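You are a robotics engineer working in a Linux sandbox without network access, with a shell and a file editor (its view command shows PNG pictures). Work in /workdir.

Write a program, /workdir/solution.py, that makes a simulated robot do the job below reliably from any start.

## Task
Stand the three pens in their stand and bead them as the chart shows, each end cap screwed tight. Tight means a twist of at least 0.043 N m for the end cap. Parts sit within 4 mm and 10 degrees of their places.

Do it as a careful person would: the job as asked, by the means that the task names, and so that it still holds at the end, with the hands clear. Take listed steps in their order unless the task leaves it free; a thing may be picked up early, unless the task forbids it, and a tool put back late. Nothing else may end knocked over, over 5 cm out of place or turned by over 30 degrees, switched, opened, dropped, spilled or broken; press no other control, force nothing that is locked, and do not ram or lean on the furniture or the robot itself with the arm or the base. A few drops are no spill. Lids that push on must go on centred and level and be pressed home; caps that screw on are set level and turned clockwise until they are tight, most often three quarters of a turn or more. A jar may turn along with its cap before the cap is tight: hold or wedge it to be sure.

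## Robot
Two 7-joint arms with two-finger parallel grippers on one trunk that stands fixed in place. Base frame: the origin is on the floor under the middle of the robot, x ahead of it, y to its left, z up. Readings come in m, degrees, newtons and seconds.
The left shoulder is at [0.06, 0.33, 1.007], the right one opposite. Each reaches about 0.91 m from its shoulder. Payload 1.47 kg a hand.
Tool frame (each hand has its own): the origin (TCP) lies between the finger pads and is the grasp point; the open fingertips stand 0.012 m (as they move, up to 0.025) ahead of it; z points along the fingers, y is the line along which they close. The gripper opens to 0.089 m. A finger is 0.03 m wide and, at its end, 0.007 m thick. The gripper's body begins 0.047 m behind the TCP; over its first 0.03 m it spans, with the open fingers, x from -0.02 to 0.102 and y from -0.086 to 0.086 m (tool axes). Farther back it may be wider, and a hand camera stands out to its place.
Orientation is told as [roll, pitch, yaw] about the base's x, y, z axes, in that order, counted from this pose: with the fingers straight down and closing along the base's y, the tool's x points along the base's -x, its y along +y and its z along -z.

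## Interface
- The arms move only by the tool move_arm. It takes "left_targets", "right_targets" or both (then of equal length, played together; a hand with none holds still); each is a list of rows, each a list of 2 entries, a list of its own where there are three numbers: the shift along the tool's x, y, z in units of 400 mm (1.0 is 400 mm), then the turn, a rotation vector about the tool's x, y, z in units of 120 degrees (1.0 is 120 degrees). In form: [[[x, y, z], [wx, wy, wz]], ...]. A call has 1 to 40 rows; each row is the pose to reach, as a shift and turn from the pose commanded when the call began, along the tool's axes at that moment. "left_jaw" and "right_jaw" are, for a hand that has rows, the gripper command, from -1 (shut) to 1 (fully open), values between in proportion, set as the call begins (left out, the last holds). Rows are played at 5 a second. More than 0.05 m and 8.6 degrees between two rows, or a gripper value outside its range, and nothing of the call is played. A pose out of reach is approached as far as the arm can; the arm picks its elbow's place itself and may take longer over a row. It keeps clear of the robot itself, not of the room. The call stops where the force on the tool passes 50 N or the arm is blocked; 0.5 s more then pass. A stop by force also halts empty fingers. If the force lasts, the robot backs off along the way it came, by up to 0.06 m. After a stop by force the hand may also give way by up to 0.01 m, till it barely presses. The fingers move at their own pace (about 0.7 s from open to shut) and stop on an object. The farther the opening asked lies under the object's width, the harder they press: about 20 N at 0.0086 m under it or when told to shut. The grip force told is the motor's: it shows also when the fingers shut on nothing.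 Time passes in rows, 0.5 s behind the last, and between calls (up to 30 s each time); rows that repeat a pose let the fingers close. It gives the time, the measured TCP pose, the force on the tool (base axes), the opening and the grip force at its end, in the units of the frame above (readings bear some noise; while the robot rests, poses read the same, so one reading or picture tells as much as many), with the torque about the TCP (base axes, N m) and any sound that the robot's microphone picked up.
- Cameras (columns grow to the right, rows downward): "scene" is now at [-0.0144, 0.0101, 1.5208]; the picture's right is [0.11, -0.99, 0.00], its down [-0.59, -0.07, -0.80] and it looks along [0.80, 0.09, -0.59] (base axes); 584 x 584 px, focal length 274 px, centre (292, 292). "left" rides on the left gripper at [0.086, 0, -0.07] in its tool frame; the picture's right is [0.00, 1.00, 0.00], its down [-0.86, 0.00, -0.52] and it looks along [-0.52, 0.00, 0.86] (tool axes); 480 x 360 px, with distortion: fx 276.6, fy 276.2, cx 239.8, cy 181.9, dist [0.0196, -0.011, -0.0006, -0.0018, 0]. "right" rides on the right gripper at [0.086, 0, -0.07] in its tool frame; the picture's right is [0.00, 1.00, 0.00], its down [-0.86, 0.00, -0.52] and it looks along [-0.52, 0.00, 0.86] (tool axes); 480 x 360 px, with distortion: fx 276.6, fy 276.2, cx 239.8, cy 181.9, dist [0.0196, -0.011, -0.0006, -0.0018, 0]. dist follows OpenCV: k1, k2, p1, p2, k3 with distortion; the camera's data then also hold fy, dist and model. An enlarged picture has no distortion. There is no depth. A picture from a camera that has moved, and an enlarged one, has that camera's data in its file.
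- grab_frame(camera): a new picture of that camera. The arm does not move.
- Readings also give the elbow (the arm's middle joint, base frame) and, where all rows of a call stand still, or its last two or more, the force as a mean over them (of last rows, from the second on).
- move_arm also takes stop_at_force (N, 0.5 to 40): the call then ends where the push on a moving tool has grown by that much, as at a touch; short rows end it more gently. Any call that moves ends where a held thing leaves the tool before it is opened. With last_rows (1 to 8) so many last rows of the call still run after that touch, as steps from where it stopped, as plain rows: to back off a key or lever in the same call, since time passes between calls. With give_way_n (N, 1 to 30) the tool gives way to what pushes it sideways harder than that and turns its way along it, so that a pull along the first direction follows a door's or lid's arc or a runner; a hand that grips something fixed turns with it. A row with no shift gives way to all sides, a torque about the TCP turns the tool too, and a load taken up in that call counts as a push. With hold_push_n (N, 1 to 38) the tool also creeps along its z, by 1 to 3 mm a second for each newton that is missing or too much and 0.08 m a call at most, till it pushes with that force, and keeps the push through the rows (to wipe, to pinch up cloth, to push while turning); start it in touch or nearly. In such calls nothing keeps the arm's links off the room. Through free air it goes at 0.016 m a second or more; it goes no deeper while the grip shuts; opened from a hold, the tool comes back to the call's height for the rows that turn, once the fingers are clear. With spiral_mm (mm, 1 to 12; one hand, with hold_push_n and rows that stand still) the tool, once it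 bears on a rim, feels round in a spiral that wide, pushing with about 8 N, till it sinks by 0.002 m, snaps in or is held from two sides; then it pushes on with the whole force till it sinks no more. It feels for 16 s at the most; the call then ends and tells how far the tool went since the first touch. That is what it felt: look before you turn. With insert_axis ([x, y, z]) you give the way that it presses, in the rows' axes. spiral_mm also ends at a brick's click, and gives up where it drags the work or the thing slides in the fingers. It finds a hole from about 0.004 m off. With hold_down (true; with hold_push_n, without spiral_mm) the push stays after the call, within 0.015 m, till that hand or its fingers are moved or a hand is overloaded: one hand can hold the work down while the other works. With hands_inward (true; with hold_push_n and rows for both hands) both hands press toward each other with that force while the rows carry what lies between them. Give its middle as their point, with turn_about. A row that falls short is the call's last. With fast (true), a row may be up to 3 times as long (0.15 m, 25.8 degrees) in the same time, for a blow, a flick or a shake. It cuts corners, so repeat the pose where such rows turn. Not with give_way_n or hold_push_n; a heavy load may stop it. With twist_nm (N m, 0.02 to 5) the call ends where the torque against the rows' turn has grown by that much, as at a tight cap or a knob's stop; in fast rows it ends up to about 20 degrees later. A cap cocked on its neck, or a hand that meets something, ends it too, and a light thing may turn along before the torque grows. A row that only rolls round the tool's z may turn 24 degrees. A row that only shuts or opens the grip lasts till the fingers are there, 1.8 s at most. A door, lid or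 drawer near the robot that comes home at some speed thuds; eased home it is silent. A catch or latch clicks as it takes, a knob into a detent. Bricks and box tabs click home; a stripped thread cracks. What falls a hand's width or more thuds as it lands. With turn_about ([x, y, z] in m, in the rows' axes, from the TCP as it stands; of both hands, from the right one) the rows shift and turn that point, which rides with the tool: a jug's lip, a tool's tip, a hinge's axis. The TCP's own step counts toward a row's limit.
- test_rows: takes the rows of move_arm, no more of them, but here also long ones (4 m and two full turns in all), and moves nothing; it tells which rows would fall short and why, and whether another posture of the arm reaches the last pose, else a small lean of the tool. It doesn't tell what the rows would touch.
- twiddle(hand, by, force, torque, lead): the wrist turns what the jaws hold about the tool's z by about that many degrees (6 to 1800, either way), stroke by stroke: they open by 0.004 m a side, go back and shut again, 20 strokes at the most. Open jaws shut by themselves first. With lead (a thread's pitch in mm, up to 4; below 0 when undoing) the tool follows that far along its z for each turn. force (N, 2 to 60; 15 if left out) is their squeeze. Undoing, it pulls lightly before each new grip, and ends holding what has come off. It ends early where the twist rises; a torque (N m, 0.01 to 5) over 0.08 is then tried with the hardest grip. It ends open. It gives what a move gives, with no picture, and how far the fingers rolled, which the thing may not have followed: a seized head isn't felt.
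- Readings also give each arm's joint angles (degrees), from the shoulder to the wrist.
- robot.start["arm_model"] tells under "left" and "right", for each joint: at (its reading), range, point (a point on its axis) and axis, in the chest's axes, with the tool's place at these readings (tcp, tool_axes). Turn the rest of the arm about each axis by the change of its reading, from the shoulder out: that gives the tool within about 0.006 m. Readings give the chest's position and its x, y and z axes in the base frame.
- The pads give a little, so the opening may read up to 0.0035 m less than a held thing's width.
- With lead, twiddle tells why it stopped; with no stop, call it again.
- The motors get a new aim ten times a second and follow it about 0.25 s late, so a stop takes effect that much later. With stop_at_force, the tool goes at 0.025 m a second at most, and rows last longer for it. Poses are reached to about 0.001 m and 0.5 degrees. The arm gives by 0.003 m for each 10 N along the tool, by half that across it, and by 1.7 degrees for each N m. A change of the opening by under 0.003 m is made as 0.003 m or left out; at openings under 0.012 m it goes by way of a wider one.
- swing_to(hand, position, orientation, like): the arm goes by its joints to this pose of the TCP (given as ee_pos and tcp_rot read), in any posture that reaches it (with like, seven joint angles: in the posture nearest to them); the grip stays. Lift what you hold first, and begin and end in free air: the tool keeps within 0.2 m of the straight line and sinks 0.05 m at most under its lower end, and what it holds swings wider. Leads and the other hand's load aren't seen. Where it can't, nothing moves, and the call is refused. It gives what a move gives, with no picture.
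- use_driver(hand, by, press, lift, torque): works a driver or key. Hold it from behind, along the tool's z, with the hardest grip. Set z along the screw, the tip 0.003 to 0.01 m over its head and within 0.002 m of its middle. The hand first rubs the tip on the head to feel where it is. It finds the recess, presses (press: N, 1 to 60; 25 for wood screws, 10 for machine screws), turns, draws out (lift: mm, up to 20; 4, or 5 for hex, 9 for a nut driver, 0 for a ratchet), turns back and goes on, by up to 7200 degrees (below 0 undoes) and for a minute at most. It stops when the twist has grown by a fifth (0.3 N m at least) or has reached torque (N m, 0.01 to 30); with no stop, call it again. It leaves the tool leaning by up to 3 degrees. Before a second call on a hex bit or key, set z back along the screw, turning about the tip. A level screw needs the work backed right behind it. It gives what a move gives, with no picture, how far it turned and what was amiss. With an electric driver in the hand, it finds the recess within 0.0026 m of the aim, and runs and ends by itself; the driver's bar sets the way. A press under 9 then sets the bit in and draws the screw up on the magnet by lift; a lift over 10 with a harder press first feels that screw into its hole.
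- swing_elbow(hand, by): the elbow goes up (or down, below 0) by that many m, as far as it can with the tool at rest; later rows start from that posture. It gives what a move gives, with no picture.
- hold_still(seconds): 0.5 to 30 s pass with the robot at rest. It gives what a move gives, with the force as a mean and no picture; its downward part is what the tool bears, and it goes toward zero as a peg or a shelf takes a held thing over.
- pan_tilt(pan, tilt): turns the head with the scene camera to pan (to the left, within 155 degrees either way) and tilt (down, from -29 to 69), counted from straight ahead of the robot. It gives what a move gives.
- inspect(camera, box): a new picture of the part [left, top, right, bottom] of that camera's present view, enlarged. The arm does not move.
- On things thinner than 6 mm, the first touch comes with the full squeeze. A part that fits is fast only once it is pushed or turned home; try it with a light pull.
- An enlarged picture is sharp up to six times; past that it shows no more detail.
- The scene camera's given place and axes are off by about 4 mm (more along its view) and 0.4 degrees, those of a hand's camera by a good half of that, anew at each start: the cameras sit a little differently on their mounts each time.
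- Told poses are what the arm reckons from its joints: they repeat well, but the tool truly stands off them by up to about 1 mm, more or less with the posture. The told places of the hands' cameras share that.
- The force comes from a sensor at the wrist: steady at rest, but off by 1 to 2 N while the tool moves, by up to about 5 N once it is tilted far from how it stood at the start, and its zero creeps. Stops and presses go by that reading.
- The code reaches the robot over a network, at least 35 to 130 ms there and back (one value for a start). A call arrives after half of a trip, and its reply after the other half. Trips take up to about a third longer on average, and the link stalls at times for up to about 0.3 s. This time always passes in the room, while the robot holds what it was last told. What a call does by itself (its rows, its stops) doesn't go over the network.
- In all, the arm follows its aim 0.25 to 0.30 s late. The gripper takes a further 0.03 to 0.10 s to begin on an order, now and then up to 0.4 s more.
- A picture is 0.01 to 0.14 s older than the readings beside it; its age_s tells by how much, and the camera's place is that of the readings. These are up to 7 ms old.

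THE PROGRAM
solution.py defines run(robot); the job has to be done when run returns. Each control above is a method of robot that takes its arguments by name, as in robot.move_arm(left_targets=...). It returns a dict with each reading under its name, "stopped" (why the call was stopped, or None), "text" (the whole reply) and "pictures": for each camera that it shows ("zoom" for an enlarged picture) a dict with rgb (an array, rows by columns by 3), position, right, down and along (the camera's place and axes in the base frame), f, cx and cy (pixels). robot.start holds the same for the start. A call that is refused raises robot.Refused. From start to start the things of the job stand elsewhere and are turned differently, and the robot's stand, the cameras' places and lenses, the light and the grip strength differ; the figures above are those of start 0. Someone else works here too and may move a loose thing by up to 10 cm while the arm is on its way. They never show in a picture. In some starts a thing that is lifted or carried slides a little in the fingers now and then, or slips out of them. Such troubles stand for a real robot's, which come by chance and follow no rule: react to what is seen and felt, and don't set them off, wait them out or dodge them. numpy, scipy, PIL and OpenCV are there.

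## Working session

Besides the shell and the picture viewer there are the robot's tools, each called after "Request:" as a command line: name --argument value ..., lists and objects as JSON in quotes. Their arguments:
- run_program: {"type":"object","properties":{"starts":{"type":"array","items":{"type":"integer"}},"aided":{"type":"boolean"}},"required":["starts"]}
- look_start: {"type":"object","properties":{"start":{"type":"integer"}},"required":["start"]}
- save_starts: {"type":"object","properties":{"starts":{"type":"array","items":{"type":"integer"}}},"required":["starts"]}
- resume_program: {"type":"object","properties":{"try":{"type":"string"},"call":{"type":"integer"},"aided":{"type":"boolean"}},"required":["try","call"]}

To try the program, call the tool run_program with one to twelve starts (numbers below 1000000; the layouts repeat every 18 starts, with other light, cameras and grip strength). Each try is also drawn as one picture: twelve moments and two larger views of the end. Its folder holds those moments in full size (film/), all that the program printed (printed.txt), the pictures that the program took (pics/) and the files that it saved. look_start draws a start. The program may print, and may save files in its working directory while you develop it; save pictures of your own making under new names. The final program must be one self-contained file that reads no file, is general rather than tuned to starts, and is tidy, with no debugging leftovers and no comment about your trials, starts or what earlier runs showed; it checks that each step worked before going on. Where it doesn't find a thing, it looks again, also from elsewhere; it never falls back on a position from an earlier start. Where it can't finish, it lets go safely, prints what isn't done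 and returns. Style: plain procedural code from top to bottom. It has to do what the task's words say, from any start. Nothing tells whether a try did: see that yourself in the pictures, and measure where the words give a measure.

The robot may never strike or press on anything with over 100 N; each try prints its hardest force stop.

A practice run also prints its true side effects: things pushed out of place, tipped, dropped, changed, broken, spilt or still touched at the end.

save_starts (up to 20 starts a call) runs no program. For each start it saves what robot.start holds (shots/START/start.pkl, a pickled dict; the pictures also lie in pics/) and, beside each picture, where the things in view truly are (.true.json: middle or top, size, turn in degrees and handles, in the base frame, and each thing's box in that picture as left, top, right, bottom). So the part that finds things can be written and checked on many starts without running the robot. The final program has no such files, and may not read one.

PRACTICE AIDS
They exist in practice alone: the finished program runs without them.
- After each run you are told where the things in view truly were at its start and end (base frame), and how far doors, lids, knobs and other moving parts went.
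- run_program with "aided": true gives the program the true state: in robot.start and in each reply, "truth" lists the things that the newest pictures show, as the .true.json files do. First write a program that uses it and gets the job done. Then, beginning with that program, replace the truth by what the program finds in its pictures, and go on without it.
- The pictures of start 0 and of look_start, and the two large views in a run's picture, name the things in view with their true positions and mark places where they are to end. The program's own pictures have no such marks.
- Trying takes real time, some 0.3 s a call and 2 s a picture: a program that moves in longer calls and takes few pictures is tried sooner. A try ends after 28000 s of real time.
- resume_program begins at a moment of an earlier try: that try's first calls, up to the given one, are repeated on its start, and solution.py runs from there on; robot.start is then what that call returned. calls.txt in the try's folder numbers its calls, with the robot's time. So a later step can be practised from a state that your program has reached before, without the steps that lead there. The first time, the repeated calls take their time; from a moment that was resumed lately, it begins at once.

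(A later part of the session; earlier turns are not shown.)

```bash
cd /workdir && cat src/p3.py
```

```text
# ---------------------------------------------------------------- picking up and putting down

def go_above(job, hand, grasp):
    """From the pose in which a hand has looked at a thing, goes over its grasp and sets the fingers."""
    point, axes = job.aim[hand]
    above = at_height(grasp.point, max(point[2], grasp.point[2] + 0.05))
    while spare_reach(hand, above, grasp.axes) < 0.005 and above[2] > grasp.point[2] + 0.06:
        above = above - 0.01 * UP
    if np.trace(grasp.axes.T @ axes) > 2.4:
        glide(job, hand, [(above, grasp.axes)], grasp.opening)
    else:
        travel(job, hand, above, grasp.axes, grasp.opening)


def pick(job, hand, name, size, grasp):
    """Takes a thing of a width by a grasp and lifts it; a grasp that doesn't work is kept in mind."""
    job.missed.append(grasp)
    go_above(job, hand, grasp)
    move(job, hand, [(grasp.point, grasp.axes)], stop_at_force=6)
    short = pose(job, hand)[0][2] - grasp.point[2]
    grip = set_fingers(job, hand, 0) if short < grasp.slack else 0
    log('pick', name, f'{grip:.4f}', ((pose(job, hand)[0] - grasp.point) * 1000).round(1))
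    if not size - 0.004 < grip < size + 0.002:
        raise Trouble(f'the fingers missed the {name}')
    job.held[hand] = job.missed.pop()
    glide(job, hand, [(grasp.point + 0.03 * UP, grasp.axes)], step=0.015)


def misses(job, point, axes):
    """How often the fingers have missed at about this pose."""
    return sum(apart(point, miss.point) < 0.008 and np.trace(axes.T @ miss.axes) > 2.93 for miss in job.missed)


def put_down(job, hand):
    """Sets what a hand holds down at the pose kept for that."""
    point, axes = job.held[hand].rest
    travel(job, hand, point + 0.025 * UP, axes)
    if not move(job, hand, [(point + 0.008 * UP, axes)], stop_at_force=5):
        move(job, hand, [(point, axes)], step=0.003, stop_at_force=3)
    let_go(job, hand)


# ---------------------------------------------------------------- pens

PEN_GRIP = np.array([0.015, 0.0, -0.004])  # where a pen lies between the fingers, from their corner


def pen_grasp(job, hand, pen, lying, skew, tilt, roll):
    """A way to grip the barrel of a pen that lies as lying does, raised till the fingers are above the floor."""
    axes = Rotation.from_rotvec(roll * heading(lying.yaw + skew), degrees=True).as_matrix()
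    axes = axes @ tool(lying.yaw + skew, tilt)
    barrel, opening = barrel_of(lying), 0.022 + 0.0006 * abs(skew)
    if outside(job.rack, RACK_HALF, barrel) < 0:
        # The fingers have to come down between the rack's combs.
        along = in_frame(job.rack, barrel)[0] * np.sign(heading(lying.yaw) @ heading(job.rack.yaw))
        barrel -= np.clip(along - np.clip(along, -0.004, 0.004), -0.025, 0.025) * heading(lying.yaw)
    point = barrel - axes @ PEN_GRIP
    point[2] += max(floor_under(job, barrel)[2] - (point + hand_shape(opening) @ axes.T)[:, 2].min(), 0)
    hold = barrel[2] - (point + axes @ [0.015, 0, 0])[2] + 0.015 * abs(axes[2, 0])
    gap = room(job, hand, point, axes, opening, pen) if abs(wrap(lying.yaw + skew - radial(hand, point))) < 165 else -1
    return SimpleNamespace(point=point, axes=axes, opening=opening, grip=axes.T @ (barrel - point), tilt=tilt,
                           hold=hold, merit=min(gap, hold, 0.005), slack=0.02, carry_z=HIGH_Z)


def pen_line(pen):
    return pen.centre + np.linspace(-PEN_HALF[0], PEN_HALF[0], 17)[:, None] * heading(pen.yaw)


def lies_level(job, pen):
    """Whether a pen lies in a slot of the rack, or free on the floor."""
    along, across = np.abs(in_frame(job.rack, barrel_of(pen)))
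    in_slot = along < 0.012 and across < RACK_HALF[1] - 0.015 and abs(wrap(pen.yaw - job.rack.yaw)) < 10
    line = pen_line(pen)
    return in_slot or outside(job.rack, RACK_HALF, line).min() > 0 and clearance(job, line, pen, parts=False) > 0


def resting_pose(job, hand, pen, tilt):
    """Where a pen that is held at a tilt can be laid on the mat, so that it is easy to take again."""
    options = []
    for x, y, side in product((-0.12, -0.09, -0.06), np.arange(-0.3, 0.31, 0.03), (-90, 90)):
        spot = job.mat.centre + [x, y, BARREL_RADIUS]
        lying = SimpleNamespace(centre=spot, yaw=radial(hand, spot) + side)
        lay, retake = (pen_grasp(job, hand, pen, lying, 0, angle, 0) for angle in (tilt, PEN_TILT - 90))
        merit = min(lay.merit, retake.merit, clearance(job, pen_line(lying)) - 0.012)
        options.append((merit - 0.003 * apart(spot, SHOULDER[hand]), lay))
    lay = max(options, key=lambda option: option[0])[1]
    return lay.point, lay.axes


def take_pen(job, hand, pen):
    """Picks a lying pen up by its barrel, in a grip in which it can be stood up."""
    park(job, other(hand))
    azimuth = radial(hand, pen.centre)
    travel(job, hand, pen.centre + 0.07 * UP - 0.04 * heading(azimuth), tool(azimuth, LOOK_TILT), LOOK_OPENING)
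    find_pen(job, pen, look(job, hand, pen.centre, 0.11, 0.0005), pen.yaw + np.arange(-8, 8.1, 1), 0.025)
    options = []
    for skew, tilt, roll in product((0, -20, 20, -40, 40), PEN_TILT - 90 + np.arange(-20, 61, 20), range(-18, 19, 6)):
        grasp = pen_grasp(job, hand, pen, pen, skew, tilt, roll)
        grasp.fit = skew == 0 and tilt == PEN_TILT - 90
        if grasp.hold > 0.001 and grasp.merit > -0.005:
            options.append((grasp.merit + 0.003 * grasp.fit - 0.00003 * abs(skew) - 0.00001 * abs(tilt)
                            - 0.00002 * abs(roll) + 0.05 * min(spare_reach(hand, grasp.point, grasp.axes), 0.012)
                            - 0.003 * misses(job, grasp.point, grasp.axes), grasp))
    if not options:
        raise Trouble(f'the {hand} hand has no room to take the {pen.colour} pen')
    grasp = max(options, key=lambda option: option[0])[1]
    grasp.rest = resting_pose(job, hand, pen, grasp.tilt)
    log('pen grasp', f'{grasp.merit:.4f}', grasp.fit, grasp.tilt, (grasp.grip * 1000).round(1), lies_level(job, pen), grasp.rest[0].round(3))
    pick(job, hand, f'{pen.colour} pen', 2 * BARREL_RADIUS, grasp)
    if not (grasp.fit and lies_level(job, pen)):
        raise Trouble(f'the {pen.colour} pen lay askew and has to be taken anew')
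    return grasp


def stand_pen(job, pen):
    hand = by_nearness(pen.centre)[0]
    grasp = take_pen(job, hand, pen)
    visit_stand(job, hand)
    gap, axes = best_axes(job, hand, hole(job.stand, pen, HOLD_Z), PEN_TILT, PEN_OPENING)
    if gap < 0.002:
        raise Trouble(f'the hole for the {pen.colour} pen is out of reach')
    home = at_height(hole(job.stand, pen) - axes @ grasp.grip, STAND_Z)
    above = (home + 0.05 * UP, axes)
    glide(job, hand, way_out(hand, *above, HIGH_Z)[::-1] + [above])
    for _ in range(3):
        if not move(job, hand, [(home + 0.003 * UP, axes)], stop_at_force=6):
            move(job, hand, [(home - 0.006 * UP, axes)], step=0.0015, stop_at_force=4)
            break
        log('insert stop', f'{pose(job, hand)[0][2] - STAND_Z:.4f}')
    point = pose(job, hand)[0]
    log('insert', f'{gap:.3f} {point[2] - STAND_Z:.4f}', job.reading[hand + '_contact_force'])
    if not -0.004 < point[2] - STAND_Z < 0.016 or width(job, hand) < BARREL_RADIUS:
        raise Trouble(f'the {pen.colour} pen did not go into its hole')
    glide(job, hand, [(point + 0.002 * UP, axes)])
    pen.standing = True
    let_go(job, hand)


def hold_pen(job, hand, pen):
    """Grips a standing pen by its barrel, just above the stand; gives the hand's orientation."""
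    visit_stand(job, hand)
    gap, axes = best_axes(job, hand, hole(job.stand, pen, HOLD_Z), PEN_TILT, PEN_OPENING, pen)
    if gap < 0.002:
        raise Trouble(f'the {hand} hand has no room to hold the {pen.colour} pen')
    point = hole(job.stand, pen, HOLD_Z) + 0.004 * heading(bearing(axes[:, 2]))
    travel(job, hand, point - 0.045 * axes[:, 2], axes, PEN_OPENING)
    stopped = move(job, hand, [(point, axes)], stop_at_force=6)
    grip = set_fingers(job, hand, 0)
    log('hold', hand, f'{gap:.4f} {grip:.4f}', round(bearing(axes[:, 2])), stopped)
    if stopped or not 0.007 < grip < 0.013:
        raise Trouble(f'the {hand} hand did not get hold of the {pen.colour} pen')
    return axes


# ---------------------------------------------------------------- loose parts

def family(kind):
    return HUES.get(kind.split()[0])


def fit_part(view, kind, reach):
    """Fits a part's outline, upright or lying; tilt and yaw tell the way of its axis."""
    lying = range(0, 360 if kind == 'end cap' else 180, 10)
    choices = [(0, yaw) for yaw in range(0, 90, 3)] if 'cube' in kind else [(0, 0)] + [(90, yaw) for yaw in lying]
    surface = part_surface(kind)
    found = best_fit(view, lambda angles: [surface @ turn('yz', angles).T], choices, reach, kind)
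    found.kind, (found.tilt, found.yaw) = kind, found.yaw
    return found


def find_bore(view, found):
    """Sets the tilt and yaw of a round bead or a cube by where its dark bore shows; if it doesn't, it lies."""
    half = PARTS[found.kind][1] / 2
    rings = np.array([ring(0.0017, half - 0.0008), ring(0.0045, half - 0.0008)])
    light = view.cam['rgb'].max(2)
    darkness = {}
    for angles in [(0, found.yaw)] + [(tilt, yaw) for tilt in range(20, 71, 5) for yaw in range(0, 360, 8)]:
        bore, around = sample(light, project(view.cam, found.centre + rings @ turn('yz', angles).T))
        darkness[angles] = bore.mean() / np.percentile(around, 25)
        if 'cube' in found.kind:
            break
    angles = min(darkness, key=darkness.get)
    log('bore', f'{darkness[angles]:.2f}', angles)
    if darkness[angles] < 0.85:
        found.tilt, found.yaw = angles
    else:
        found.tilt = 90
        if 'cube' in found.kind:
            # From above, either pair of sides may be the bored one; the look after setting it up will tell.
            found.yaw += 90 * np.random.randint(2)


def measure_rim(job, hand, place):
    """Corrects the mat's place by how its rim runs near a place."""
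    view = look(job, hand, at_height(place, MAT_Z), 0.045, 0.0007)
    inner = slab_shape(MAT_HALF - 0.004, job.mat.yaw)[:1]
    shape = [body + job.mat.centre - view.centre for body in slab_shape(MAT_HALF, job.mat.yaw) + inner]
    shift = best_fit(view, lambda _: shape, [0], 0.014).centre - view.centre
    near = np.abs(in_frame(job.mat, place)) > MAT_HALF[:2] - 0.035
    sides = turn('z', job.mat.yaw)[:, :2][:, near]
    keep('rim', view, hand=hand, mat=job.mat, shift=shift)
    log('rim', (shift * 1000).round(1), near)
    job.mat.centre = job.mat.centre + sides @ (shift @ sides)


def examine(job, hand, part):
    """Looks at a loose part from straight above: what it is, where, and how it lies. Tells if it is there."""
    park(job, other(hand))
    job.parts = [known for known in job.parts if known is not part]
    for height in (0.05, 0.1, 0.2):
        point = floor_under(job, part.centre) + height * UP
        gap, axes = best_axes(job, hand, point, LOOK_TILT, LOOK_OPENING)
        if gap > 0.005:
            break
    else:
        return False
    travel(job, hand, point, axes, LOOK_OPENING)
    if len(job.shifts[hand]) < 3:
        calibrate(job, hand)
    if abs(outside(job.mat, MAT_HALF, part.centre) - 0.01) < 0.025:
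        measure_rim(job, hand, part.centre)
    view = look(job, hand, floor_under(job, part.centre) + PARTS[part.kind][1] / 2 * UP, 0.034, 0.00025, crisp=True)
    keep('examine', view, hand=hand, kind=part.kind)
    found = max((fit_part(view, kind, 0.018) for kind in PARTS if family(kind) == family(part.kind)),
                key=lambda found: found.score)
    mottle = np.log(view.rgb.max(2) + 15)[apart(view.points, found.centre) < 0.0045].std()
    log('examine', hand, part.kind, found, ((found.centre - part.centre)[:2] * 1000).round(1), f'{mottle:.2f}')
    if found.score < (0.33 if mottle > 0.15 else 0.62):
        return False
    if 'round' in found.kind or 'cube' in found.kind:
        find_bore(view, found)
    radius, height = PARTS[found.kind][:2]
    middle = floor_under(job, found.centre)[2] + (radius if found.tilt else height / 2)
    part.centre = onto_level(view.cam['position'], found.centre, middle)
    part.kind, part.tilt, part.yaw, part.checked = found.kind, found.tilt, found.yaw, True
    job.parts.append(part)
    return True


def opening_for(kind):
    return 2 * PARTS[kind][0] + 0.01


def grasps(job, hand, part, tilts):
    """The workable ways to grip a part, each with its merit: mainly the lesser of the room and the hold."""
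    if 'cube' in part.kind or part.tilt and 'round' not in part.kind:
        azimuths = part.yaw + np.arange(0, 360, 90 if 'cube' in part.kind else 180)
    else:
        azimuths = range(0, 360, 10)
    floor, found = floor_under(job, part.centre), []
    for azimuth, tilt, setback, rise in product(azimuths, tilts, (0, 0.0015, 0.003, 0.005, 0.008, 0.027), (0, 0.0025)):
        axes, off = tool(azimuth, tilt), abs(wrap(azimuth - radial(hand, part.centre)))
        point = floor - setback * heading(azimuth) + (rise + 0.03 * max(-axes[2, 0], 0)) * UP
        grip = axes.T @ (part.centre - point)
        hold = min(grip[0], 0.03 - grip[0], -grip[2], 0.0025)
        if hold > 0.001 and off < (165 if tilt < 30 else 65) and misses(job, point, axes) < 2:
            gap = room(job, hand, point, axes, opening_for(part.kind), part)
            if gap > 0.0005:
                merit = min(gap, hold) + 0.1 * gap - 0.000005 * off - 0.01 * setback - 0.2 * rise
                found.append(SimpleNamespace(point=point, axes=axes, opening=opening_for(part.kind), grip=grip,
                                             merit=merit - 0.002 * misses(job, point, axes), rest=(point, axes),
                                             tilt=tilt, slack=0.005, carry_z=LOW_Z))
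    return found


def grasp_part(job, hand, part, grasp):
    pick(job, hand, part.kind, 2 * PARTS[part.kind][0], grasp)
    job.parts = [known for known in job.parts if known is not part]


def relay(job, hand, part):
    """Moves a part to a free spot that both hands reach, as upright as may be; tells if there was room to take it."""
    way = turn('yz', [part.tilt, part.yaw]) @ UP
    options = []
    for grasp, tilt in product(grasps(job, hand, part, (-15, -8, 0, 10, 25, 40, 60)), range(-15, 61, 5)):
        upward = (tool(0, tilt) @ grasp.axes.T @ way)[2]
        askew = np.degrees(np.arccos(np.clip(upward if part.kind == 'end cap' else abs(upward), -1, 1)))
        options.append((grasp.merit - 0.00004 * askew, grasp, tilt, askew))
    if not options:
        return False
    _, grasp, tilt, askew = max(options, key=lambda option: option[0])
    spots = []
    for x, y in product((-0.11, -0.08, -0.05), np.arange(-0.24, 0.25, 0.02)):
        spot = np.array([job.mat.centre[0] + x, y, MAT_Z])
        axes = tool(radial(hand, spot), tilt)
        height = max(PARTS[part.kind][1] / 2 - (axes @ grasp.grip)[2], -0.03 * axes[2, 0], 0)
        point = at_height(spot - axes @ grasp.grip, MAT_Z + height)
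        if spare_reach(hand, point, axes) > 0.015 and room(job, hand, point, axes, 0.035, part) > 0.005:
< truncated lines 291-350 >
...height / 2 * UP - point)


def lower(job, hand, pen, kind, tip, aim, axes, depth):
    """Takes the held part down a rod from where its foot is level with the tip; gives how far it went."""
    glide(job, hand, [(aim + 0.03 * UP, axes), (aim + 0.03 * UP, axes), (aim + 0.005 * UP, axes)], step=0.02)
    settle(job)
    lag = at_height(aim - pose(job, hand)[0], 0)
    down = (hole(job.stand, pen, PIVOT_Z) - tip) / (TIP_Z - PIVOT_Z)
    path = [(aim + lag + way * down, axes) for way in (-0.0035, depth)]
    move(job, hand, path, step=0.0012 if kind == 'end cap' else 0.004, stop_at_force=4)
    log('lower', kind, f'{depth:.4f} {aim[2] - pose(job, hand)[0][2]:.4f}', (lag[:2] * 1000).round(1), bool(job.reading['stopped']), job.reading[hand + '_contact_force'])
    if width(job, hand) < PARTS[kind][0]:
        raise Trouble(f'the {kind} slipped out of the fingers')
    return aim[2] - pose(job, hand)[0][2]


def lower_onto_rod(job, hand, pen, kind, axes, depth, enough):
    """Lowers the held part over a rod's tip, by depth at the most and at least by enough; gives the tip."""
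    for attempt in range(6):
        tip = find_tip(job, hand, pen, axes)
        aim = tip - axes @ held_foot(job, hand, kind) + (attempt > 1) * 0.001 * heading(90 * attempt)
        if kind == 'end cap' and attempt == 1:
            # A touch beside the bore tells how high the tip is by this arm's reckoning.
            enough += min(lower(job, hand, pen, kind, tip, aim + 0.0042 * axes[:, 1], axes, depth), 0.001)
        if lower(job, hand, pen, kind, tip, aim, axes, depth) > enough:
            return tip
    raise Trouble(f'the {kind} did not go onto the {pen.colour} pen')


def thread(job, pen, kind):
    hand = take_part(job, kind, BEAD_TILT, HANDS)
    visit_stand(job, hand)
    plumb = hole(job.stand, pen, TIP_Z)
    _, axes = best_axes(job, hand, plumb - 0.02 * UP, BEAD_TILT, opening_for(kind), pen)
    depth = max(depth for depth in np.linspace(0.01, TIP_Z - stack_top(pen.parts) - 0.002, 12)
                if depth == 0.01 or room(job, hand, plumb - depth * UP, axes, opening_for(kind), pen) > 0.004)
    lower_onto_rod(job, hand, pen, kind, axes, depth, 0.006)
    let_go(job, hand)
    if not shows_on_top(job, hand, pen, axes, pen.parts + [kind]):
        raise Trouble(f'the {kind} is not on the {pen.colour} pen')
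    pen.parts.append(kind)


def stroke_range(job, hand, pen, holder_axes):
    """The azimuths that a hand can take round a pen's cap beside the hand that holds the pen."""
    top = hole(job.stand, pen, TIP_Z)
    side = 1 if hand == 'right' else -1
    azimuths = radial(hand, top) + np.arange(-40, 41, 2.5)
    return [azimuth for azimuth in azimuths if spare_reach(hand, top, tool(azimuth, CAP_TILT)) > 0.008
            and side * (azimuth - bearing(holder_axes[:, 2])) > 20]


def stroke(job, hand, pen, cap, twist):
    """Grips a cap anew and turns it clockwise, till the twist is reached; gives the share of the way that it went."""
    start, end = ((cap.point, tool(azimuth, CAP_TILT)) for azimuth in (cap.first, cap.last))
    glide(job, hand, [job.aim[hand], start], opening_for('end cap'))
    job.aim = {each: pose(job, each) for each in HANDS}
    if np.linalg.norm(job.aim[other(hand)][0] - cap.holder[0]) > 0.001:
        DBG.strokes.append('h')
        move(job, other(hand), [cap.holder])
    move(job, hand, [start, start], 0)
    if not 0.009 < width(job, hand) < 0.015:
        pen.parts.pop()
        raise Trouble(f'the end cap came off the {pen.colour} pen')
    move(job, hand, [end], twist_nm=twist)
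    turned = wrap(cap.first - aspect(pose(job, hand)[1])[0])
    pen.turned += turned
    DBG.strokes.append(round(turned))
    return turned / (cap.first - cap.last)


def screw(job, hand, pen, point, azimuths):
    """Runs a cap down its thread, then tightens it till more than the asked twist hardly turns it."""
    cap = SimpleNamespace(point=point, first=max(azimuths), last=min(azimuths), holder=pose(job, other(hand)))
    DBG.strokes = []
    for _ in range(int(2 * CAP_TURNS / np.ptp(azimuths))):
        if pen.turned < CAP_TURNS:
            free = pen.turned < CAP_TURNS - 2 * np.ptp(azimuths)
            stroke(job, hand, pen, cap, (8 if free else 2) * TIGHT)
    for _ in range(5):
        DBG.strokes.append('|')
        for _ in range(3):
            stroke(job, hand, pen, cap, 2 * TIGHT)
        if np.median([stroke(job, hand, pen, cap, 1.25 * TIGHT) for _ in range(5)]) < 0.45:
            log('screwed', round(pen.turned), DBG.strokes, job.reading[hand + '_grip_force'])
            return
    log('screwed NOT', round(pen.turned), DBG.strokes, job.reading[hand + '_grip_force'])
    raise Trouble(f'the end cap of the {pen.colour} pen does not get tight')


def cap_pen(job, pen):
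    hand = max(HANDS, key=lambda hand: capping_reach(job.stand, pen, hand))
    if 'end cap' not in pen.parts:
        take_part(job, 'end cap', CAP_TILT, [hand])
    azimuths = stroke_range(job, hand, pen, hold_pen(job, other(hand), pen))
    axes = tool(max(azimuths) if hand == 'right' else min(azimuths), CAP_TILT)
    log('cap', hand, min(azimuths), max(azimuths))
    travel(job, hand, hole(job.stand, pen, HIGH_Z + 0.02) - 0.06 * heading(bearing(axes[:, 2])), axes)
    if 'end cap' in pen.parts:
        tip = find_tip(job, hand, pen, axes)
        glide(job, hand, [(tip + 0.03 * UP, axes), (tip - CAP_SINK * UP, axes)], opening_for('end cap'), step=0.01)
    else:
        tip = lower_onto_rod(job, hand, pen, 'end cap', axes, CAP_SINK + 0.003, CAP_SINK - 0.0015)
        pen.parts.append('end cap')
        pen.turned = 0
        del job.held[hand]
    screw(job, hand, pen, tip - (CAP_SINK + 0.001) * UP, azimuths)
    pen.tight = True
    set_fingers(job, hand, opening_for('end cap'))
    glide(job, hand, [(tip + 0.04 * UP, job.aim[hand][1]), (tip + 0.04 * UP, axes)])
    pen.tight = bool(shows_on_top(job, hand, pen, axes, pen.parts))
    park(job, hand)
    let_go(job, other(hand))
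    if not pen.tight:
        raise Trouble(f'the end cap does not sit on the {pen.colour} pen')


# ---------------------------------------------------------------- shifting the stand

def capping_reach(stand, pen, hand):
    """The reach that the arms have to spare when hand caps a pen and the other one holds it."""
    holder, top = other(hand), hole(stand, pen, TIP_Z)
    across = wrap(stand.yaw + 90 - radial(holder, top), 180)
    azimuth = radial(holder, top) + across - np.clip(across, -33, 33)
    return min(spare_reach(holder, at_height(top, HOLD_Z), tool(azimuth, PEN_TILT)),
               spare_reach(holder, top, tool(radial(holder, top), BEAD_TILT)),
               spare_reach(hand, top, tool(radial(hand, top) + 25, CAP_TILT)))


def out_of_reach(job, stand):
    """By how much the arms would fall short of the pens in a stand."""
    return sum(max(0.008 - max(capping_reach(stand, pen, hand) for hand in HANDS), 0) for pen in job.pens)


def out_of_place(job, stand):
    """By how much a stand would be too far from where it stood before it was dragged."""
    home = job.home or stand
    return max(apart(stand.centre, home.centre) - 0.025, 0) + 0.002 * max(abs(stand.yaw - home.yaw) - 15, 0)


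def dragged(stand, pen, shift):
    """Where the stand goes when it is dragged by a pen."""
    arm = hole(stand, pen) - stand.centre
    spin = np.degrees(np.cross(arm, shift)[2] / (arm @ arm + 0.11 ** 2))
    return SimpleNamespace(centre=stand.centre + arm + shift - turn('z', spin) @ arm, yaw=stand.yaw + spin)


def crowding(job, stand):
    """How far a stand would run into the things round it or off the mat."""
    corners = stand.centre + square(0, STAND_HALF) @ turn('z', stand.yaw).T
    things = np.array([part.centre for part in job.parts] + [job.rack.centre])
    margins = np.r_[[0.035] * len(job.parts), 0.09]
    return np.maximum(margins - outside(stand, STAND_HALF, things), 0).sum() + \
        np.maximum(outside(job.mat, MAT_HALF, corners), 0).sum()


def move_aside(job, part):
    """Moves a part to a free spot, if it is there; tells whether it is out of the way."""
    hand = by_nearness(part.centre)[0]
    return not examine(job, hand, part) or relay(job, hand, part)


def make_way(job, stand):
    """Moves aside the loose parts that a stand would come too near."""
    for part in job.parts[:]:
        if outside(stand, STAND_HALF, part.centre) < min(outside(job.stand, STAND_HALF, part.centre), 0.03):
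            move_aside(job, part)


def shift_stand(job, fault):
    """Drags the stand by its pens, a little at a time, as long as that lessens a fault of its place."""
    for _ in range(8):
        if not fault(job, job.stand):
            return
        options = [(fault(job, job.stand) + 0.3 * crowding(job, job.stand) - 0.002, None, None, None)]
        for pen, hand in product([pen for pen in job.pens if pen.standing], HANDS):
            point = hole(job.stand, pen, HOLD_Z)
            gap, axes = best_axes(job, hand, point, PEN_TILT, PEN_OPENING, pen)
            for length, azimuth in product((0.015, 0.03, 0.045, 0.06), range(0, 360, 20)):
                shift = length * heading(azimuth)
                if gap > 0.003 and spare_reach(hand, point + shift, axes) > 0.005:
                    after = dragged(job.stand, pen, shift)
                    cost = fault(job, after) + 0.3 * crowding(job, after) + 0.02 * length
                    options.append((cost + 0.01 * apart(point, SHOULDER[hand]) - 0.008, pen, hand, shift))
        _, pen, hand, shift = min(options, key=lambda option: option[0])
        if pen is None:
            return
        log('drag', f'{fault(job, job.stand):.4f}', pen.colour, hand, shift.round(3))
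        make_way(job, dragged(job.stand, pen, shift))
        axes = hold_pen(job, hand, pen)
        job.home = job.home or job.stand
        move(job, hand, [(job.aim[hand][0] + 1.1 * shift, axes)], stop_at_force=15)
        job.stand = dragged(job.stand, pen, shift)
        let_go(job, hand)
        visit_stand(job, hand)


def free_part(job, part):
    """Moves a hemmed-in part aside; where it lies too near the stand for that, drags the stand off it meanwhile."""
    if not move_aside(job, part):
        shift_stand(job, lambda job, stand: max(0.03 - outside(stand, STAND_HALF, part.centre), 0))
        if not move_aside(job, part):
            raise Trouble(f'there is no room to take the {part.kind}')
        shift_stand(job, out_of_reach)


# ---------------------------------------------------------------- the job

def begin(robot):
    job = SimpleNamespace(robot=robot, reading=robot.start, aim={}, mount={}, held={}, parts=[], missed=[],
                          stand=None, home=None, rack=None,
                          shift={camera: np.zeros(3) for camera in HANDS + ('scene',)},
                          gain={camera: np.ones(3) for camera in HANDS + ('scene',)},
                          shifts={hand: [] for hand in HANDS})
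    job.pens = [SimpleNamespace(colour=colour, index=index, standing=False, parts=[], tight=False)
                for index, colour in enumerate(CHART)]
    for hand in HANDS:
        point, axes = job.aim[hand] = pose(job, hand)
        cam = as_camera(robot.start['pictures'][hand])
        job.mount[hand] = {**cam, **{key: axes.T @ cam[key] for key in ('right', 'down', 'along')},
                           'position': axes.T @ (cam['position'] - point)}
    return job


def take_stock(job):
    for hand in HANDS:
        swing(job, hand, PARK[hand])
    job.reading = job.robot.pan_tilt(pan=0, tilt=46)
    job.scene_cam = as_camera(job.robot.grab_frame(camera='scene')['pictures']['scene'])
    spot_mat(job)
    balance(job, 'scene')
    spot_stand(job)
    for hand in HANDS[::-1]:
        visit_stand(job, hand, LOOK_OPENING)
    measured = job.stand
    park(job, hand)
    spot_stand(job)
    job.shift['scene'] += measured.centre - job.stand.centre
    log('shifts', *[(s * 1000).round(1) for s in job.shift.values()])
    for pen in job.pens:
        spot_pen(job, pen)
    job.rack = SimpleNamespace(centre=np.mean([barrel_of(pen) for pen in job.pens], 0), yaw=job.pens[0].yaw)


def clear_hands(job):
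    """Puts back what the hands carry, lets go of all else and parks them."""
    for hand in sorted(HANDS, key=lambda hand: -job.aim[hand][0][2]):
        if hand in job.held and width(job, hand) > 0.005:
            put_down(job, hand)
        elif job.aim[hand][0][2] < TIP_Z + 0.02:
            let_go(job, hand)
        job.held.pop(hand, None)
        park(job, hand)


def next_pen(job):
    """Of the lying pens whose holes are within reach, the one for the farthest hole."""
    def rank(pen):
        hand = by_nearness(pen.centre)[0]
        point = hole(job.stand, pen, HOLD_Z)
        distance = apart(point, SHOULDER[hand])
        return distance if best_axes(job, hand, point, PEN_TILT, PEN_OPENING)[0] > 0.003 else -distance
    return max((pen for pen in job.pens if not pen.standing), key=rank)


def work(job):
    """Does whatever is left of the job."""
    while not all(pen.standing for pen in job.pens):
        shift_stand(job, out_of_reach)
        stand_pen(job, next_pen(job))
    for pen in job.pens:
        shift_stand(job, out_of_reach)
        for kind in CHART[pen.colour][len(pen.parts):]:
            thread(job, pen, kind)
        if not pen.tight:
            cap_pen(job, pen)
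    shift_stand(job, out_of_place)
    clear_hands(job)


def progress(job):
    return sum(pen.standing + len(pen.parts) + pen.tight for pen in job.pens)


def give_up(job):
    """Leaves the hands empty and says what is not done."""
    try:
        clear_hands(job)
    except (Trouble, job.robot.Refused):
        for hand in HANDS:
            point, axes = job.aim[hand]
            if hand in job.held:
                move(job, hand, [(floor_under(job, point), axes)], stop_at_force=4)
            set_fingers(job, hand, min(width(job, hand) + 0.012, 0.089))
    for pen in job.pens:
        left = [f'thread a {kind}' for kind in CHART[pen.colour][len(pen.parts):]]
        left = ['stand it up'] * (not pen.standing) + left + ['screw its end cap tight'] * (not pen.tight)
        if left:
            print(f'Not done for the {pen.colour} pen:', ', '.join(left))
    if job.stand and out_of_place(job, job.stand):
        print('Not done: put the stand back in its place')


def main(job):
    setbacks = []
    while len(setbacks) < 30 and setbacks.count(progress(job)) < 8:
        try:
            if setbacks:
                clear_hands(job)
            if job.rack is None:
                take_stock(job)
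            survey(job)
            work(job)
            print('The three pens stand beaded, with their end caps tight.')
            return
        except (Trouble, job.robot.Refused) as trouble:
            print(f"At {job.reading['clock']:.0f} s: {trouble}")
            log('TROUBLE', trouble)
            setbacks.append(progress(job))
    give_up(job)
```

```bash
cd /workdir && cat src/p1.py; cat src/dbg.py; cat dev/t_ring.py
```

```text
"""Stands three pens in their stand, beads them as the chart shows and screws the end caps tight."""
from functools import lru_cache
from itertools import product
from types import SimpleNamespace

import cv2
import numpy as np
from scipy.optimize import least_squares
from scipy.spatial.transform import Rotation

# The chart: pens from left to right, each with its beads in threading order.
CHART = {
    'pink': ['pink round', 'gold spacer', 'white cube', 'gold spacer', 'pink round'],
    'teal': ['gold spacer', 'teal round', 'yellow cube', 'white round', 'gold spacer'],
    'purple': ['purple round', 'blue barrel', 'white round', 'gold spacer'],
}
HUES = {'pink': 326, 'teal': 184, 'purple': 263, 'blue': 223, 'gold': 48, 'yellow': 48, 'brown': 19}

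# Lengths are in m, angles in degrees. Parts: radius, height, radius of the foot and of the top.
PARTS = {
    'pink round': (0.0087, 0.0164, 0.003, 0.003),
    'teal round': (0.0087, 0.0164, 0.003, 0.003),
    'purple round': (0.0087, 0.0164, 0.003, 0.003),
    'white round': (0.0087, 0.0164, 0.003, 0.003),
    'blue barrel': (0.0102, 0.024, 0.004, 0.004),
    'gold spacer': (0.0066, 0.009, 0.0056, 0.0056),
    'yellow cube': (0.0075, 0.015, 0.0075, 0.0075),
    'white cube': (0.0075, 0.015, 0.0075, 0.0075),
    'end cap': (0.0064, 0.014, 0.0064, 0.0),
}
TABLE_Z, MAT_Z, STAND_Z, RACK_Z = 0.74, 0.75, 0.792, 0.7713
NIB_Z, COLLAR_Z, TIP_Z = 0.756, 0.8375, 0.911
MAT_HALF = np.array([0.385, 0.15, 0.005])
STAND_HALF = np.array([0.105, 0.04, 0.021])
HOLE_PITCH = 0.065
BARREL_RADIUS, ROD_RADIUS = 0.0055, 0.0014
GRIP_TO_COLLAR = 0.034  # from the middle of a barrel
PEN_HALF = np.array([0.082, 0.006])
RACK_HALF = np.array([0.04, 0.072])
PIVOT_Z = 0.779  # a standing pen leans about this height
CAP_SINK = 0.0034  # how far a loose cap slips over the rod
CAP_TURNS = 4 * 360  # from loose to seated
TIGHT = 0.043  # N m

UP = np.array([0.0, 0.0, 1.0])
HANDS = ('left', 'right')
SHOULDER = {'left': np.array([0.06, 0.33, 1.007]), 'right': np.array([0.06, -0.33, 1.007])}
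PARK = {'left': np.array([0.545, 0.53, 1.0]), 'right': np.array([0.575, -0.37, 1.0])}
UPPER, LOWER, ARM_SPAN = 0.298, 0.351, 0.645  # shoulder to elbow, elbow to wrist, and the most that both give
SIDE_ROOM = 0.47  # the arms' joints keep within this of the mat's middle, clear of the wall
# A hand's pose is its orientation and the place of the fingers' lower corner, given here in the tool frame.
CORNER = np.array([-0.015, 0.0, 0.025])
LOOK_OPENING, PEN_OPENING = 0.05, 0.025
PAD_CORNER = np.array([-0.0158, 0.0, 0.0223])  # as it shows at LOOK_OPENING
HOLD_Z, LOW_Z, HIGH_Z = 0.797, 0.86, 0.98
LOOK_TILT, BEAD_TILT, CAP_TILT, PEN_TILT = 47, 52, 40, 70


class Trouble(Exception):
    """A step did not work."""


# ---------------------------------------------------------------- geometry

def heading(azimuth):
    return np.array([np.cos(np.radians(azimuth)), np.sin(np.radians(azimuth)), 0.0])


def bearing(vector):
    return np.degrees(np.arctan2(vector[1], vector[0]))


def turn(axes, angles):
    return Rotation.from_euler(axes, angles, degrees=True).as_matrix()


def wrap(angle, period=360):
    return (angle + period / 2) % period - period / 2


def at_height(point, z):
    return np.array([point[0], point[1], z])


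def apart(a, b):
    """Level distance between two points."""
    return np.linalg.norm((np.asarray(a) - b)[..., :2], axis=-1)


def square(centre, half):
    return centre + np.resize(half, 3) * np.array([[1, 1, 0], [1, -1, 0], [-1, -1, 0], [-1, 1, 0]])


def ring(radius, z):
    a = np.radians(np.arange(0, 360, 6))
    return np.column_stack([radius * np.cos(a), radius * np.sin(a), np.full(len(a), z)])


def part_surface(kind):
    """Points on an upright part, from its middle."""
    radius, height, foot, top = PARTS[kind]
    h, a = np.meshgrid(np.sin(np.linspace(-np.pi / 2, np.pi / 2, 21)), np.radians(np.arange(0, 360, 5)))
    if 'cube' in kind:
        r = radius * (1 - 0.12 * h ** 24) / (np.cos(a) ** 12 + np.sin(a) ** 12) ** (1 / 12)
    else:
        r = np.sqrt(np.abs(radius ** 2 - (radius ** 2 - np.where(h < 0, foot, top) ** 2) * h * h))
    return np.column_stack([(r * np.cos(a)).ravel(), (r * np.sin(a)).ravel(), h.ravel() * height / 2])


def slab_shape(half, yaw):
    """A slab and its top face, from the middle of that face."""
    top = square(0, half) @ turn('z', yaw).T
    return [top, np.vstack([top, top - 2 * half[2] * UP])]


def stand_shape(yaw):
    return slab_shape(STAND_HALF, yaw) + [ring(0.0068, 0) + k * HOLE_PITCH * heading(yaw) for k in (-1, 0, 1)]


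def pen_shape(yaw):
    """Barrel and rod of a lying pen, from the top of its collar."""
    barrel = np.vstack([ring(BARREL_RADIUS, 0), ring(BARREL_RADIUS, -0.071), [[0, 0, NIB_Z - COLLAR_Z]]])
    rod = np.vstack([ring(ROD_RADIUS, 0), ring(ROD_RADIUS, TIP_Z - COLLAR_Z)])
    return [body @ turn('yz', [90, yaw]).T for body in (barrel, rod)]


# ---------------------------------------------------------------- reading pictures

def project(cam, points):
    d = np.asarray(points) - cam['position']
    depth = d @ cam['along']
    return np.stack([cam['cx'] + cam['f'] * (d @ cam['right']) / depth,
                     cam['cy'] + cam['f'] * (d @ cam['down']) / depth], -1)


def onto_level(origin, points, z):
    """Where the rays from origin through points meet the height z."""
    rays = points - origin
    return origin + rays * (z - origin[2]) / rays[..., 2:]


def sample(image, pixels):
    return cv2.remap(np.float32(image), np.float32(pixels), None, cv2.INTER_LINEAR, borderMode=cv2.BORDER_REPLICATE)


def top_view(cam, centre, half, step, crisp=False):
    """The picture redrawn on a level rectangle; edges holds a tensor in which clear edges count alike.

    With crisp, faint sharp edges count for more and the soft edges of shadows for less.
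    """
    x, y = (np.arange(-cells, cells + 1) * step for cells in np.round(np.resize(half, 2) / step))
    points = centre + np.stack(np.broadcast_arrays(x[:, None], y, 0.0), -1)
    pixels = project(cam, points)
    seen = np.abs(2 * pixels / cam['rgb'].shape[1::-1] - 1).max(2) < 0.99
    rgb = sample(cam['rgb'], pixels)
    fine, coarse = (cv2.GaussianBlur(np.log(rgb + 15), (0, 0), blur) for blur in (1.2, 2.5))
    dx, dy = np.gradient(fine - crisp * coarse, axis=(0, 1))
    tensor = np.stack([(dx * dx).sum(2), (dx * dy).sum(2), (dy * dy).sum(2)])
    strength = np.sqrt(tensor[0] + tensor[2])
    edges = tensor * seen / (strength * (strength + (0.01 if crisp else 0.05)) + 1e-9)
    return SimpleNamespace(cam=cam, centre=centre, step=step, points=points, rgb=rgb, edges=edges)


def tint(rgb, name):
    """How strongly colours show the colour that name begins with, from 0 to 1."""
    hsv = cv2.cvtColor(np.float32(rgb).reshape(-1, 1, 3), cv2.COLOR_RGB2HSV).reshape(np.shape(rgb))
    hue = HUES.get(name.split()[0])
    if hue is None:
        return np.clip((0.3 - hsv[..., 1]) / 0.15, 0, 1)
    off = np.abs(wrap(hsv[..., 0] - hue))
    return np.clip((23 - off) / 10, 0, 1) * np.clip((hsv[..., 1] - 0.18) / 0.15, 0, 1)


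def hull(view, body):
    """Outline in the view's cells of a convex body, given as points from the view's centre."""
    flat = onto_level(view.cam['position'], view.centre + body, view.centre[2]) - view.centre
    return cv2.convexHull(np.float32(flat[:, :2] / view.step))[:, 0]


def edge_match(view, shape):
    """For each place in the view, how well edges follow the outlines of the shape's bodies."""
    spots, normals = [], []
    for body in shape:
        line = hull(view, body)
        line = np.vstack([line, line[:1]])
        way = np.r_[0, np.cumsum(np.linalg.norm(np.diff(line, axis=0), axis=1))]
        even = np.column_stack([np.interp(np.arange(0, way[-1], 0.5), way, line[:, k]) for k in (0, 1)])
        along = np.roll(even, -2, 0) - np.roll(even, 2, 0)
        spots.append(even)
        normals.append(along[:, ::-1] * [1, -1] / np.linalg.norm(along, axis=1)[:, None])
    spots, (nx, ny) = np.round(np.vstack(spots)).astype(int), np.vstack(normals).T
    low, high = np.minimum(spots.min(0), 0), np.maximum(spots.max(0), 0)
    score = 0
    for edges, weight in zip(view.edges, (1.5 * nx * nx - 0.5, 3 * nx * ny, 1.5 * ny * ny - 0.5)):
        kernel = np.zeros(high - low + 1, np.float32)
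        np.add.at(kernel, tuple((spots - low).T), weight / len(spots))
        score = score + cv2.filter2D(edges, -1, kernel, anchor=(-low[1], -low[0]), borderType=cv2.BORDER_CONSTANT)
    return score


def area_mean(view, image, body):
    """For each place in the view, the mean of image over what the body would cover."""
    line = np.round(hull(view, body)).astype(np.int32)
    low, high = np.minimum(line.min(0), 0), np.maximum(line.max(0), 0)
    kernel = cv2.fillConvexPoly(np.zeros(high - low + 1, np.float32), (line - low)[:, ::-1].copy(), 1)
    return cv2.filter2D(np.float32(image), -1, kernel / kernel.sum(), anchor=(-low[1], -low[0]))


def best_fit(view, shape_of, choices, reach, colour=None, also=(), untinted=0.3):
    """The place within reach of the view's centre, and the choice, for which a shape fits best.

    Views in also show the same square from elsewhere and count as well. A fit without the colour counts untinted.
    """
    off = apart(view.points, view.centre) / reach
    weight = (off < 1) * (1 - 0.03 * off)
    tinted = tint(view.rgb, colour) if colour else None
    best = SimpleNamespace(score=-1)
    for choice in choices:
        shape = shape_of(choice)
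        share = area_mean(view, tinted, shape[0]) if colour else np.ones(off.shape)
        score = np.mean([edge_match(each, shape) for each in (view, *also)], 0)
        score *= np.clip(2 * share + untinted, 0, 1) * weight
        cell = np.unravel_index(score.argmax(), score.shape)
        if score[cell] > best.score:
            best = SimpleNamespace(score=score[cell], centre=view.points[cell], yaw=choice, share=share[cell])
    return best


import pickle, copy, traceback
RESUME = TEST = None
DBG = SimpleNamespace(job=None, kept=[], truth=None, lines=[])
def log(*a):
    def f(x):
        if isinstance(x, SimpleNamespace) and hasattr(x, 'score'):
            return f"[{getattr(x,'kind','')} {(x.centre[:2]*1000).round(1)} y{x.yaw:.1f} t{getattr(x,'tilt',0)} s{x.score:.2f} c{x.share:.2f}]"
        return str(x)[:70] if isinstance(x, str) else str(x)
    DBG.lines.append(f"{DBG.job.reading['clock']:.0f} #{DBG.n} " + ' '.join(f(x) for x in a))
def keep(tag, view, **k):
    cam = view.cam if isinstance(view, SimpleNamespace) else view
    cam = dict(cam); cam['rgb'] = cv2.imencode('.jpg', np.uint8(cam['rgb']), [1, 97])[1]
    DBG.kept.append(dict(tag=tag, cam=cam, centre=getattr(view, 'centre', None), truth=DBG.truth, n=DBG.n, pose=pose(DBG.job, k['hand']) if 'hand' in k else None, **copy.deepcopy(k)))
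class Spy:
    def __init__(s, r): s.r = r; s.start = r.start; s.Refused = r.Refused; DBG.n = 0
    def __getattr__(s, name):
        def call(**k):
            if name in ('move_arm', 'swing_to') and 'job' in vars(DBG) and DBG.job:
                small = lambda c: {**c, 'rgb': np.zeros(c['rgb'].shape[:2] + (0,))}
                st = {a: b for a, b in vars(DBG.job).items() if a not in ('robot', 'reading')}
                st['mount'] = {h: small(c) for h, c in st['mount'].items()}
                if 'scene_cam' in st: st['scene_cam'] = small(st['scene_cam'])
                DBG.states[DBG.n] = pickle.dumps(st)
            r = getattr(s.r, name)(**k); DBG.n += 1
            if 'pictures' in r and r['pictures']: DBG.truth = r.get('truth')
            if r.get('stopped') and 'as was asked' not in r['stopped'] and 'amount asked' not in r['stopped']: DBG.lines.append(f"   #{DBG.n} stopped: {r['stopped'][:150]}")
            for h in HANDS:
                if h + '_targets' in k or k.get('hand') == h:
                    if h == 'right' and DBG.n > 6: DBG.elbow = min(DBG.elbow, r['right_elbow'][1])
                    DBG.moves.append(f"#{DBG.n} {r['clock']:.0f} {name[:5]} {h} {np.round(r[h+'_ee_pos'],3)} q{np.round(r[h+'_joint angles']).astype(int)} e{np.round(r[h+'_elbow'],2)} F{r[h+'_contact_force']} w{r[h+'_grip_width']}")
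            if 'sound' in r['text'].lower() or 'heard' in r['text'].lower(): DBG.lines.append(f"   #{DBG.n} sound: " + str({a: b for a, b in r.items() if 'sound' in a or 'heard' in a})[:150])
            return r
        return call
def run(robot):
    DBG.states = {}; DBG.elbow = 0; DBG.moves = []
    if RESUME:
        DBG.job = job = SimpleNamespace(robot=Spy(robot), reading=robot.start, **pickle.loads(RESUME[1])); DBG.n = RESUME[0]
        if 'left_ee_pos' not in job.reading: job.reading = job.robot.hold_still(seconds=0.5)
    else:
        DBG.job = job = begin(Spy(robot))
    try:
        (TEST or main)(job)
    except Exception:
        print(''.join(traceback.format_exc().splitlines(True)[-1:]), [f.lineno for f in traceback.extract_tb(__import__('sys').exc_info()[2])]); print('\n'.join(DBG.lines[-3:]))
    print("done", DBG.elbow, [(len(p.parts), p.tight) for p in job.pens])
    open('log.txt', 'w').write('\n'.join(DBG.lines) + '\n')
    open('moves.txt', 'w').write('\n'.join(DBG.moves) + '\n')
    pickle.dump(DBG.kept, open('kept.pkl', 'wb')); pickle.dump(DBG.states, open('states.pkl', 'wb'))

def TEST(job):
    take_stock(job); survey(job)
    hand = take_part(job, 'blue barrel', BEAD_TILT, ['right'])
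    start = job.aim[hand]
    for radius in (0.57, 0.57, 0.57, 0.63, 0.63):
        point = at_height(SHOULDER[hand] + radius * heading(20), HIGH_Z)
        travel(job, hand, point, tool(20, 47))
        o = []
        for _ in range(4):
            measure_stand(job, hand); o.append((round(job.stand.centre[1] * 1000), round(pose(job, hand)[0][1] * 1000, 1), job.reading['right_contact_force'][1]))
            settle(job)
        print(radius, DBG.moves[-1].split('F')[1], str(o).replace('np.float64', ''))
        travel(job, hand, *start)
    put_down(job, hand); park(job, hand)
```

```bash
cd /workdir && sed -n 286,355p src/p3.py; cat runs/049*/printed.txt | head -30; cat dev/final.py
```

```text
        spot = np.array([job.mat.centre[0] + x, y, MAT_Z])
        axes = tool(radial(hand, spot), tilt)
        height = max(PARTS[part.kind][1] / 2 - (axes @ grasp.grip)[2], -0.03 * axes[2, 0], 0)
        point = at_height(spot - axes @ grasp.grip, MAT_Z + height)
        if spare_reach(hand, point, axes) > 0.015 and room(job, hand, point, axes, 0.035, part) > 0.005:
            free = min(clearance(job, spot[None], part), outside(job.stand, STAND_HALF, spot) / 3, 0.05)
            spots.append((free - 0.03 * apart(spot, part.centre), spot, point, axes))
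    if not spots:
        raise Trouble(f'there is no free spot for the {part.kind}')
    _, spot, point, axes = max(spots, key=lambda option: option[0])
    log('relay', f'{grasp.merit:.4f}', round(bearing(grasp.axes[:, 0] - grasp.axes[:, 2] * 0)), grasp.tilt, tilt, round(askew), (grasp.grip * 1000).round(1), spot.round(3))
    grasp.rest = point, axes
    grasp_part(job, hand, part, grasp)
    put_down(job, hand)
    part.centre = spot + PARTS[part.kind][1] / 2 * UP
    job.parts.append(part)
    return True


def likeliest(job, kind):
    """The loose part that is most likely to be of a kind, or None."""
    options = [part for part in job.parts
               if part.kind == kind or family(part.kind) == family(kind) and not part.checked]
    return max(options, default=None, key=lambda part: part.checked + part.score
               + 3 * (part.likeness[kind] - max(part.likeness.values())))


def take_part(job, kind, tilt, hands):
    """Picks up an upright part of a kind with one of hands; gives that hand."""
    lookouts, relays = [search, survey], 0
    while relays < 8:
        while lookouts and not likeliest(job, kind):
            lookouts.pop()(job)
        part = likeliest(job, kind)
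        if part is None:
            raise Trouble(f'no {kind} is to be found')
        floor = floor_under(job, part.centre) + 0.002 * UP
        hand = max(HANDS, key=lambda hand: 0.02 * (hand in hands) - 0.01 * apart(floor, SHOULDER[hand])
                   + best_axes(job, hand, floor, tilt, opening_for(kind), part)[0])
        if examine(job, hand, part) and part.kind == kind:
            direct = grasps(job, hand, part, [tilt]) if hand in hands and not part.tilt else []
            if direct:
                grasp = max(direct, key=lambda grasp: grasp.merit)
                log('grasp', f'{grasp.merit:.4f}', round(bearing(grasp.axes[:, 2]) - radial(hand, grasp.point)), (grasp.grip * 1000).round(1))
                grasp_part(job, hand, part, grasp)
                return hand
            if not relay(job, hand, part):
                free_part(job, part)
            relays += 1
    raise Trouble(f'the {kind} could not be set upright')


# ---------------------------------------------------------------- threading and capping

def held_foot(job, hand, kind):
    """Measures where the foot of the held part is, from the fingers' corner, in tool axes."""
    point, axes = pose(job, hand)
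    height = PARTS[kind][1]
    view = look(job, hand, point + axes @ job.held[hand].grip, 0.018, 0.00015)
    keep('held', view, hand=hand, kind=kind)
    body = part_surface(kind) @ turn('z', bearing(axes[:, 2])).T
    bore = [] if kind == 'end cap' else [ring(0.0022, height / 2 - 0.0008), ring(0.003, height / 2)]
    found = best_fit(view, lambda _: [body] + bore, [0], 0.006)
    log('held', f'{found.score:.2f}', ((found.centre - view.centre) @ turn('z', bearing(axes[:, 2])) * 1000).round(1)[:2])
    return axes.T @ (found.centre - height / 2 * UP - point)


def lower(job, hand, pen, kind, tip, aim, axes, depth):
    """Takes the held part down a rod from where its foot is level with the tip; gives how far it went."""
    glide(job, hand, [(aim + 0.03 * UP, axes), (aim + 0.03 * UP, axes), (aim + 0.005 * UP, axes)], step=0.02)
0.57 [-1.8, 0.0, 0.0] w0.0203 [(-120, (-136.0), -1.4), (-124, (-132.8), 1.0), (-121, (-135.4), -1.0), (-122, (-134.3), -0.3)]
0.57 [-1.3, 0.2, 0.1] w0.0203 [(-122, (-135.4), 0.0), (-122, (-135.6), -0.2), (-122, (-135.6), -0.1), (-122, (-135.6), -0.2)]
0.57 [-1.7, 1.9, 0.7] w0.0203 [(-119, (-136.0), 0.2), (-127, (-136.4), -0.2), (-117, (-137.0), -1.7), (-125, (-136.3), -0.6)]
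0.63 [-1.2, -0.3, 0.5] w0.0203 [(-123, (-114.7), -0.3), (-123, (-114.7), -0.3), (-123, (-114.7), -0.3), (-123, (-114.7), -0.3)]
0.63 [-1.3, -0.4, 0.3] w0.0203 [(-123, (-114.8), -0.3), (-123, (-114.8), -0.2), (-123, (-114.8), -0.3), (-123, (-114.8), -0.2)]
done -0.3331 [(0, False), (0, False), (0, False)]
"""Builds final.py from src/ without the logging, and lints it."""
import ast, re, builtins
text = ''.join(open(f'/workdir/src/p{k}.py').read() for k in (1, 2, 3))
text = ''.join(l for l in text.splitlines(True) if not re.match(r'\s*(log\(|keep\(|DBG\.)', l))
assert text.count('def main(job):\n') == 1
text = text.replace('def main(job):\n', 'def run(robot):\n    """Does the job; after a step that did not work, it clears the hands, looks again and goes on."""\n    job = begin(robot)\n')
open('/workdir/final.py', 'w').write(text)
tree = ast.parse(text)
for n, l in enumerate(text.splitlines(), 1):
    if len(l) > 120 or l != l.rstrip(): print('long', n, len(l), l[:60])
loads = {x.id for x in ast.walk(tree) if isinstance(x, ast.Name) and isinstance(x.ctx, ast.Load)}
top = set()
for x in tree.body:
    if isinstance(x, (ast.FunctionDef, ast.ClassDef)): top.add(x.name)
    elif isinstance(x, ast.Assign): top |= {y.id for t in x.targets for y in ast.walk(t) if isinstance(y, ast.Name)}
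    elif isinstance(x, (ast.Import, ast.ImportFrom)): top |= {a.asname or a.name for a in x.names}
print('unused top:', top - loads)
for f in tree.body:
    if isinstance(f, ast.FunctionDef):
        st = {x.id for x in ast.walk(f) if isinstance(x, ast.Name) and isinstance(x.ctx, ast.Store)} | {x.arg for x in ast.walk(f) if isinstance(x, ast.arg)}
        st |= {x.name for x in ast.walk(f) if isinstance(x, (ast.FunctionDef, ast.ExceptHandler)) and x is not f and x.name}
        ld = {x.id for x in ast.walk(f) if isinstance(x, ast.Name) and isinstance(x.ctx, ast.Load)}
        if st - ld - {'_'}: print('unused in', f.name, st - ld - {'_'})
        if ld - st - top - set(dir(builtins)): print('undefined in', f.name, ld - st - top - set(dir(builtins)))
attrs_set = {x.attr for x in ast.walk(tree) if isinstance(x, ast.Attribute) and isinstance(x.ctx, ast.Store)} | {k.arg for x in ast.walk(tree) if isinstance(x, ast.Call) and getattr(x.func, 'id', '') == 'SimpleNamespace' for k in x.keywords}
attrs_get = {x.attr for x in ast.walk(tree) if isinstance(x, ast.Attribute) and isinstance(x.ctx, ast.Load)}
print('unused attrs:', attrs_set - attrs_get)
print(len(text.splitlines()), 'lines')
```

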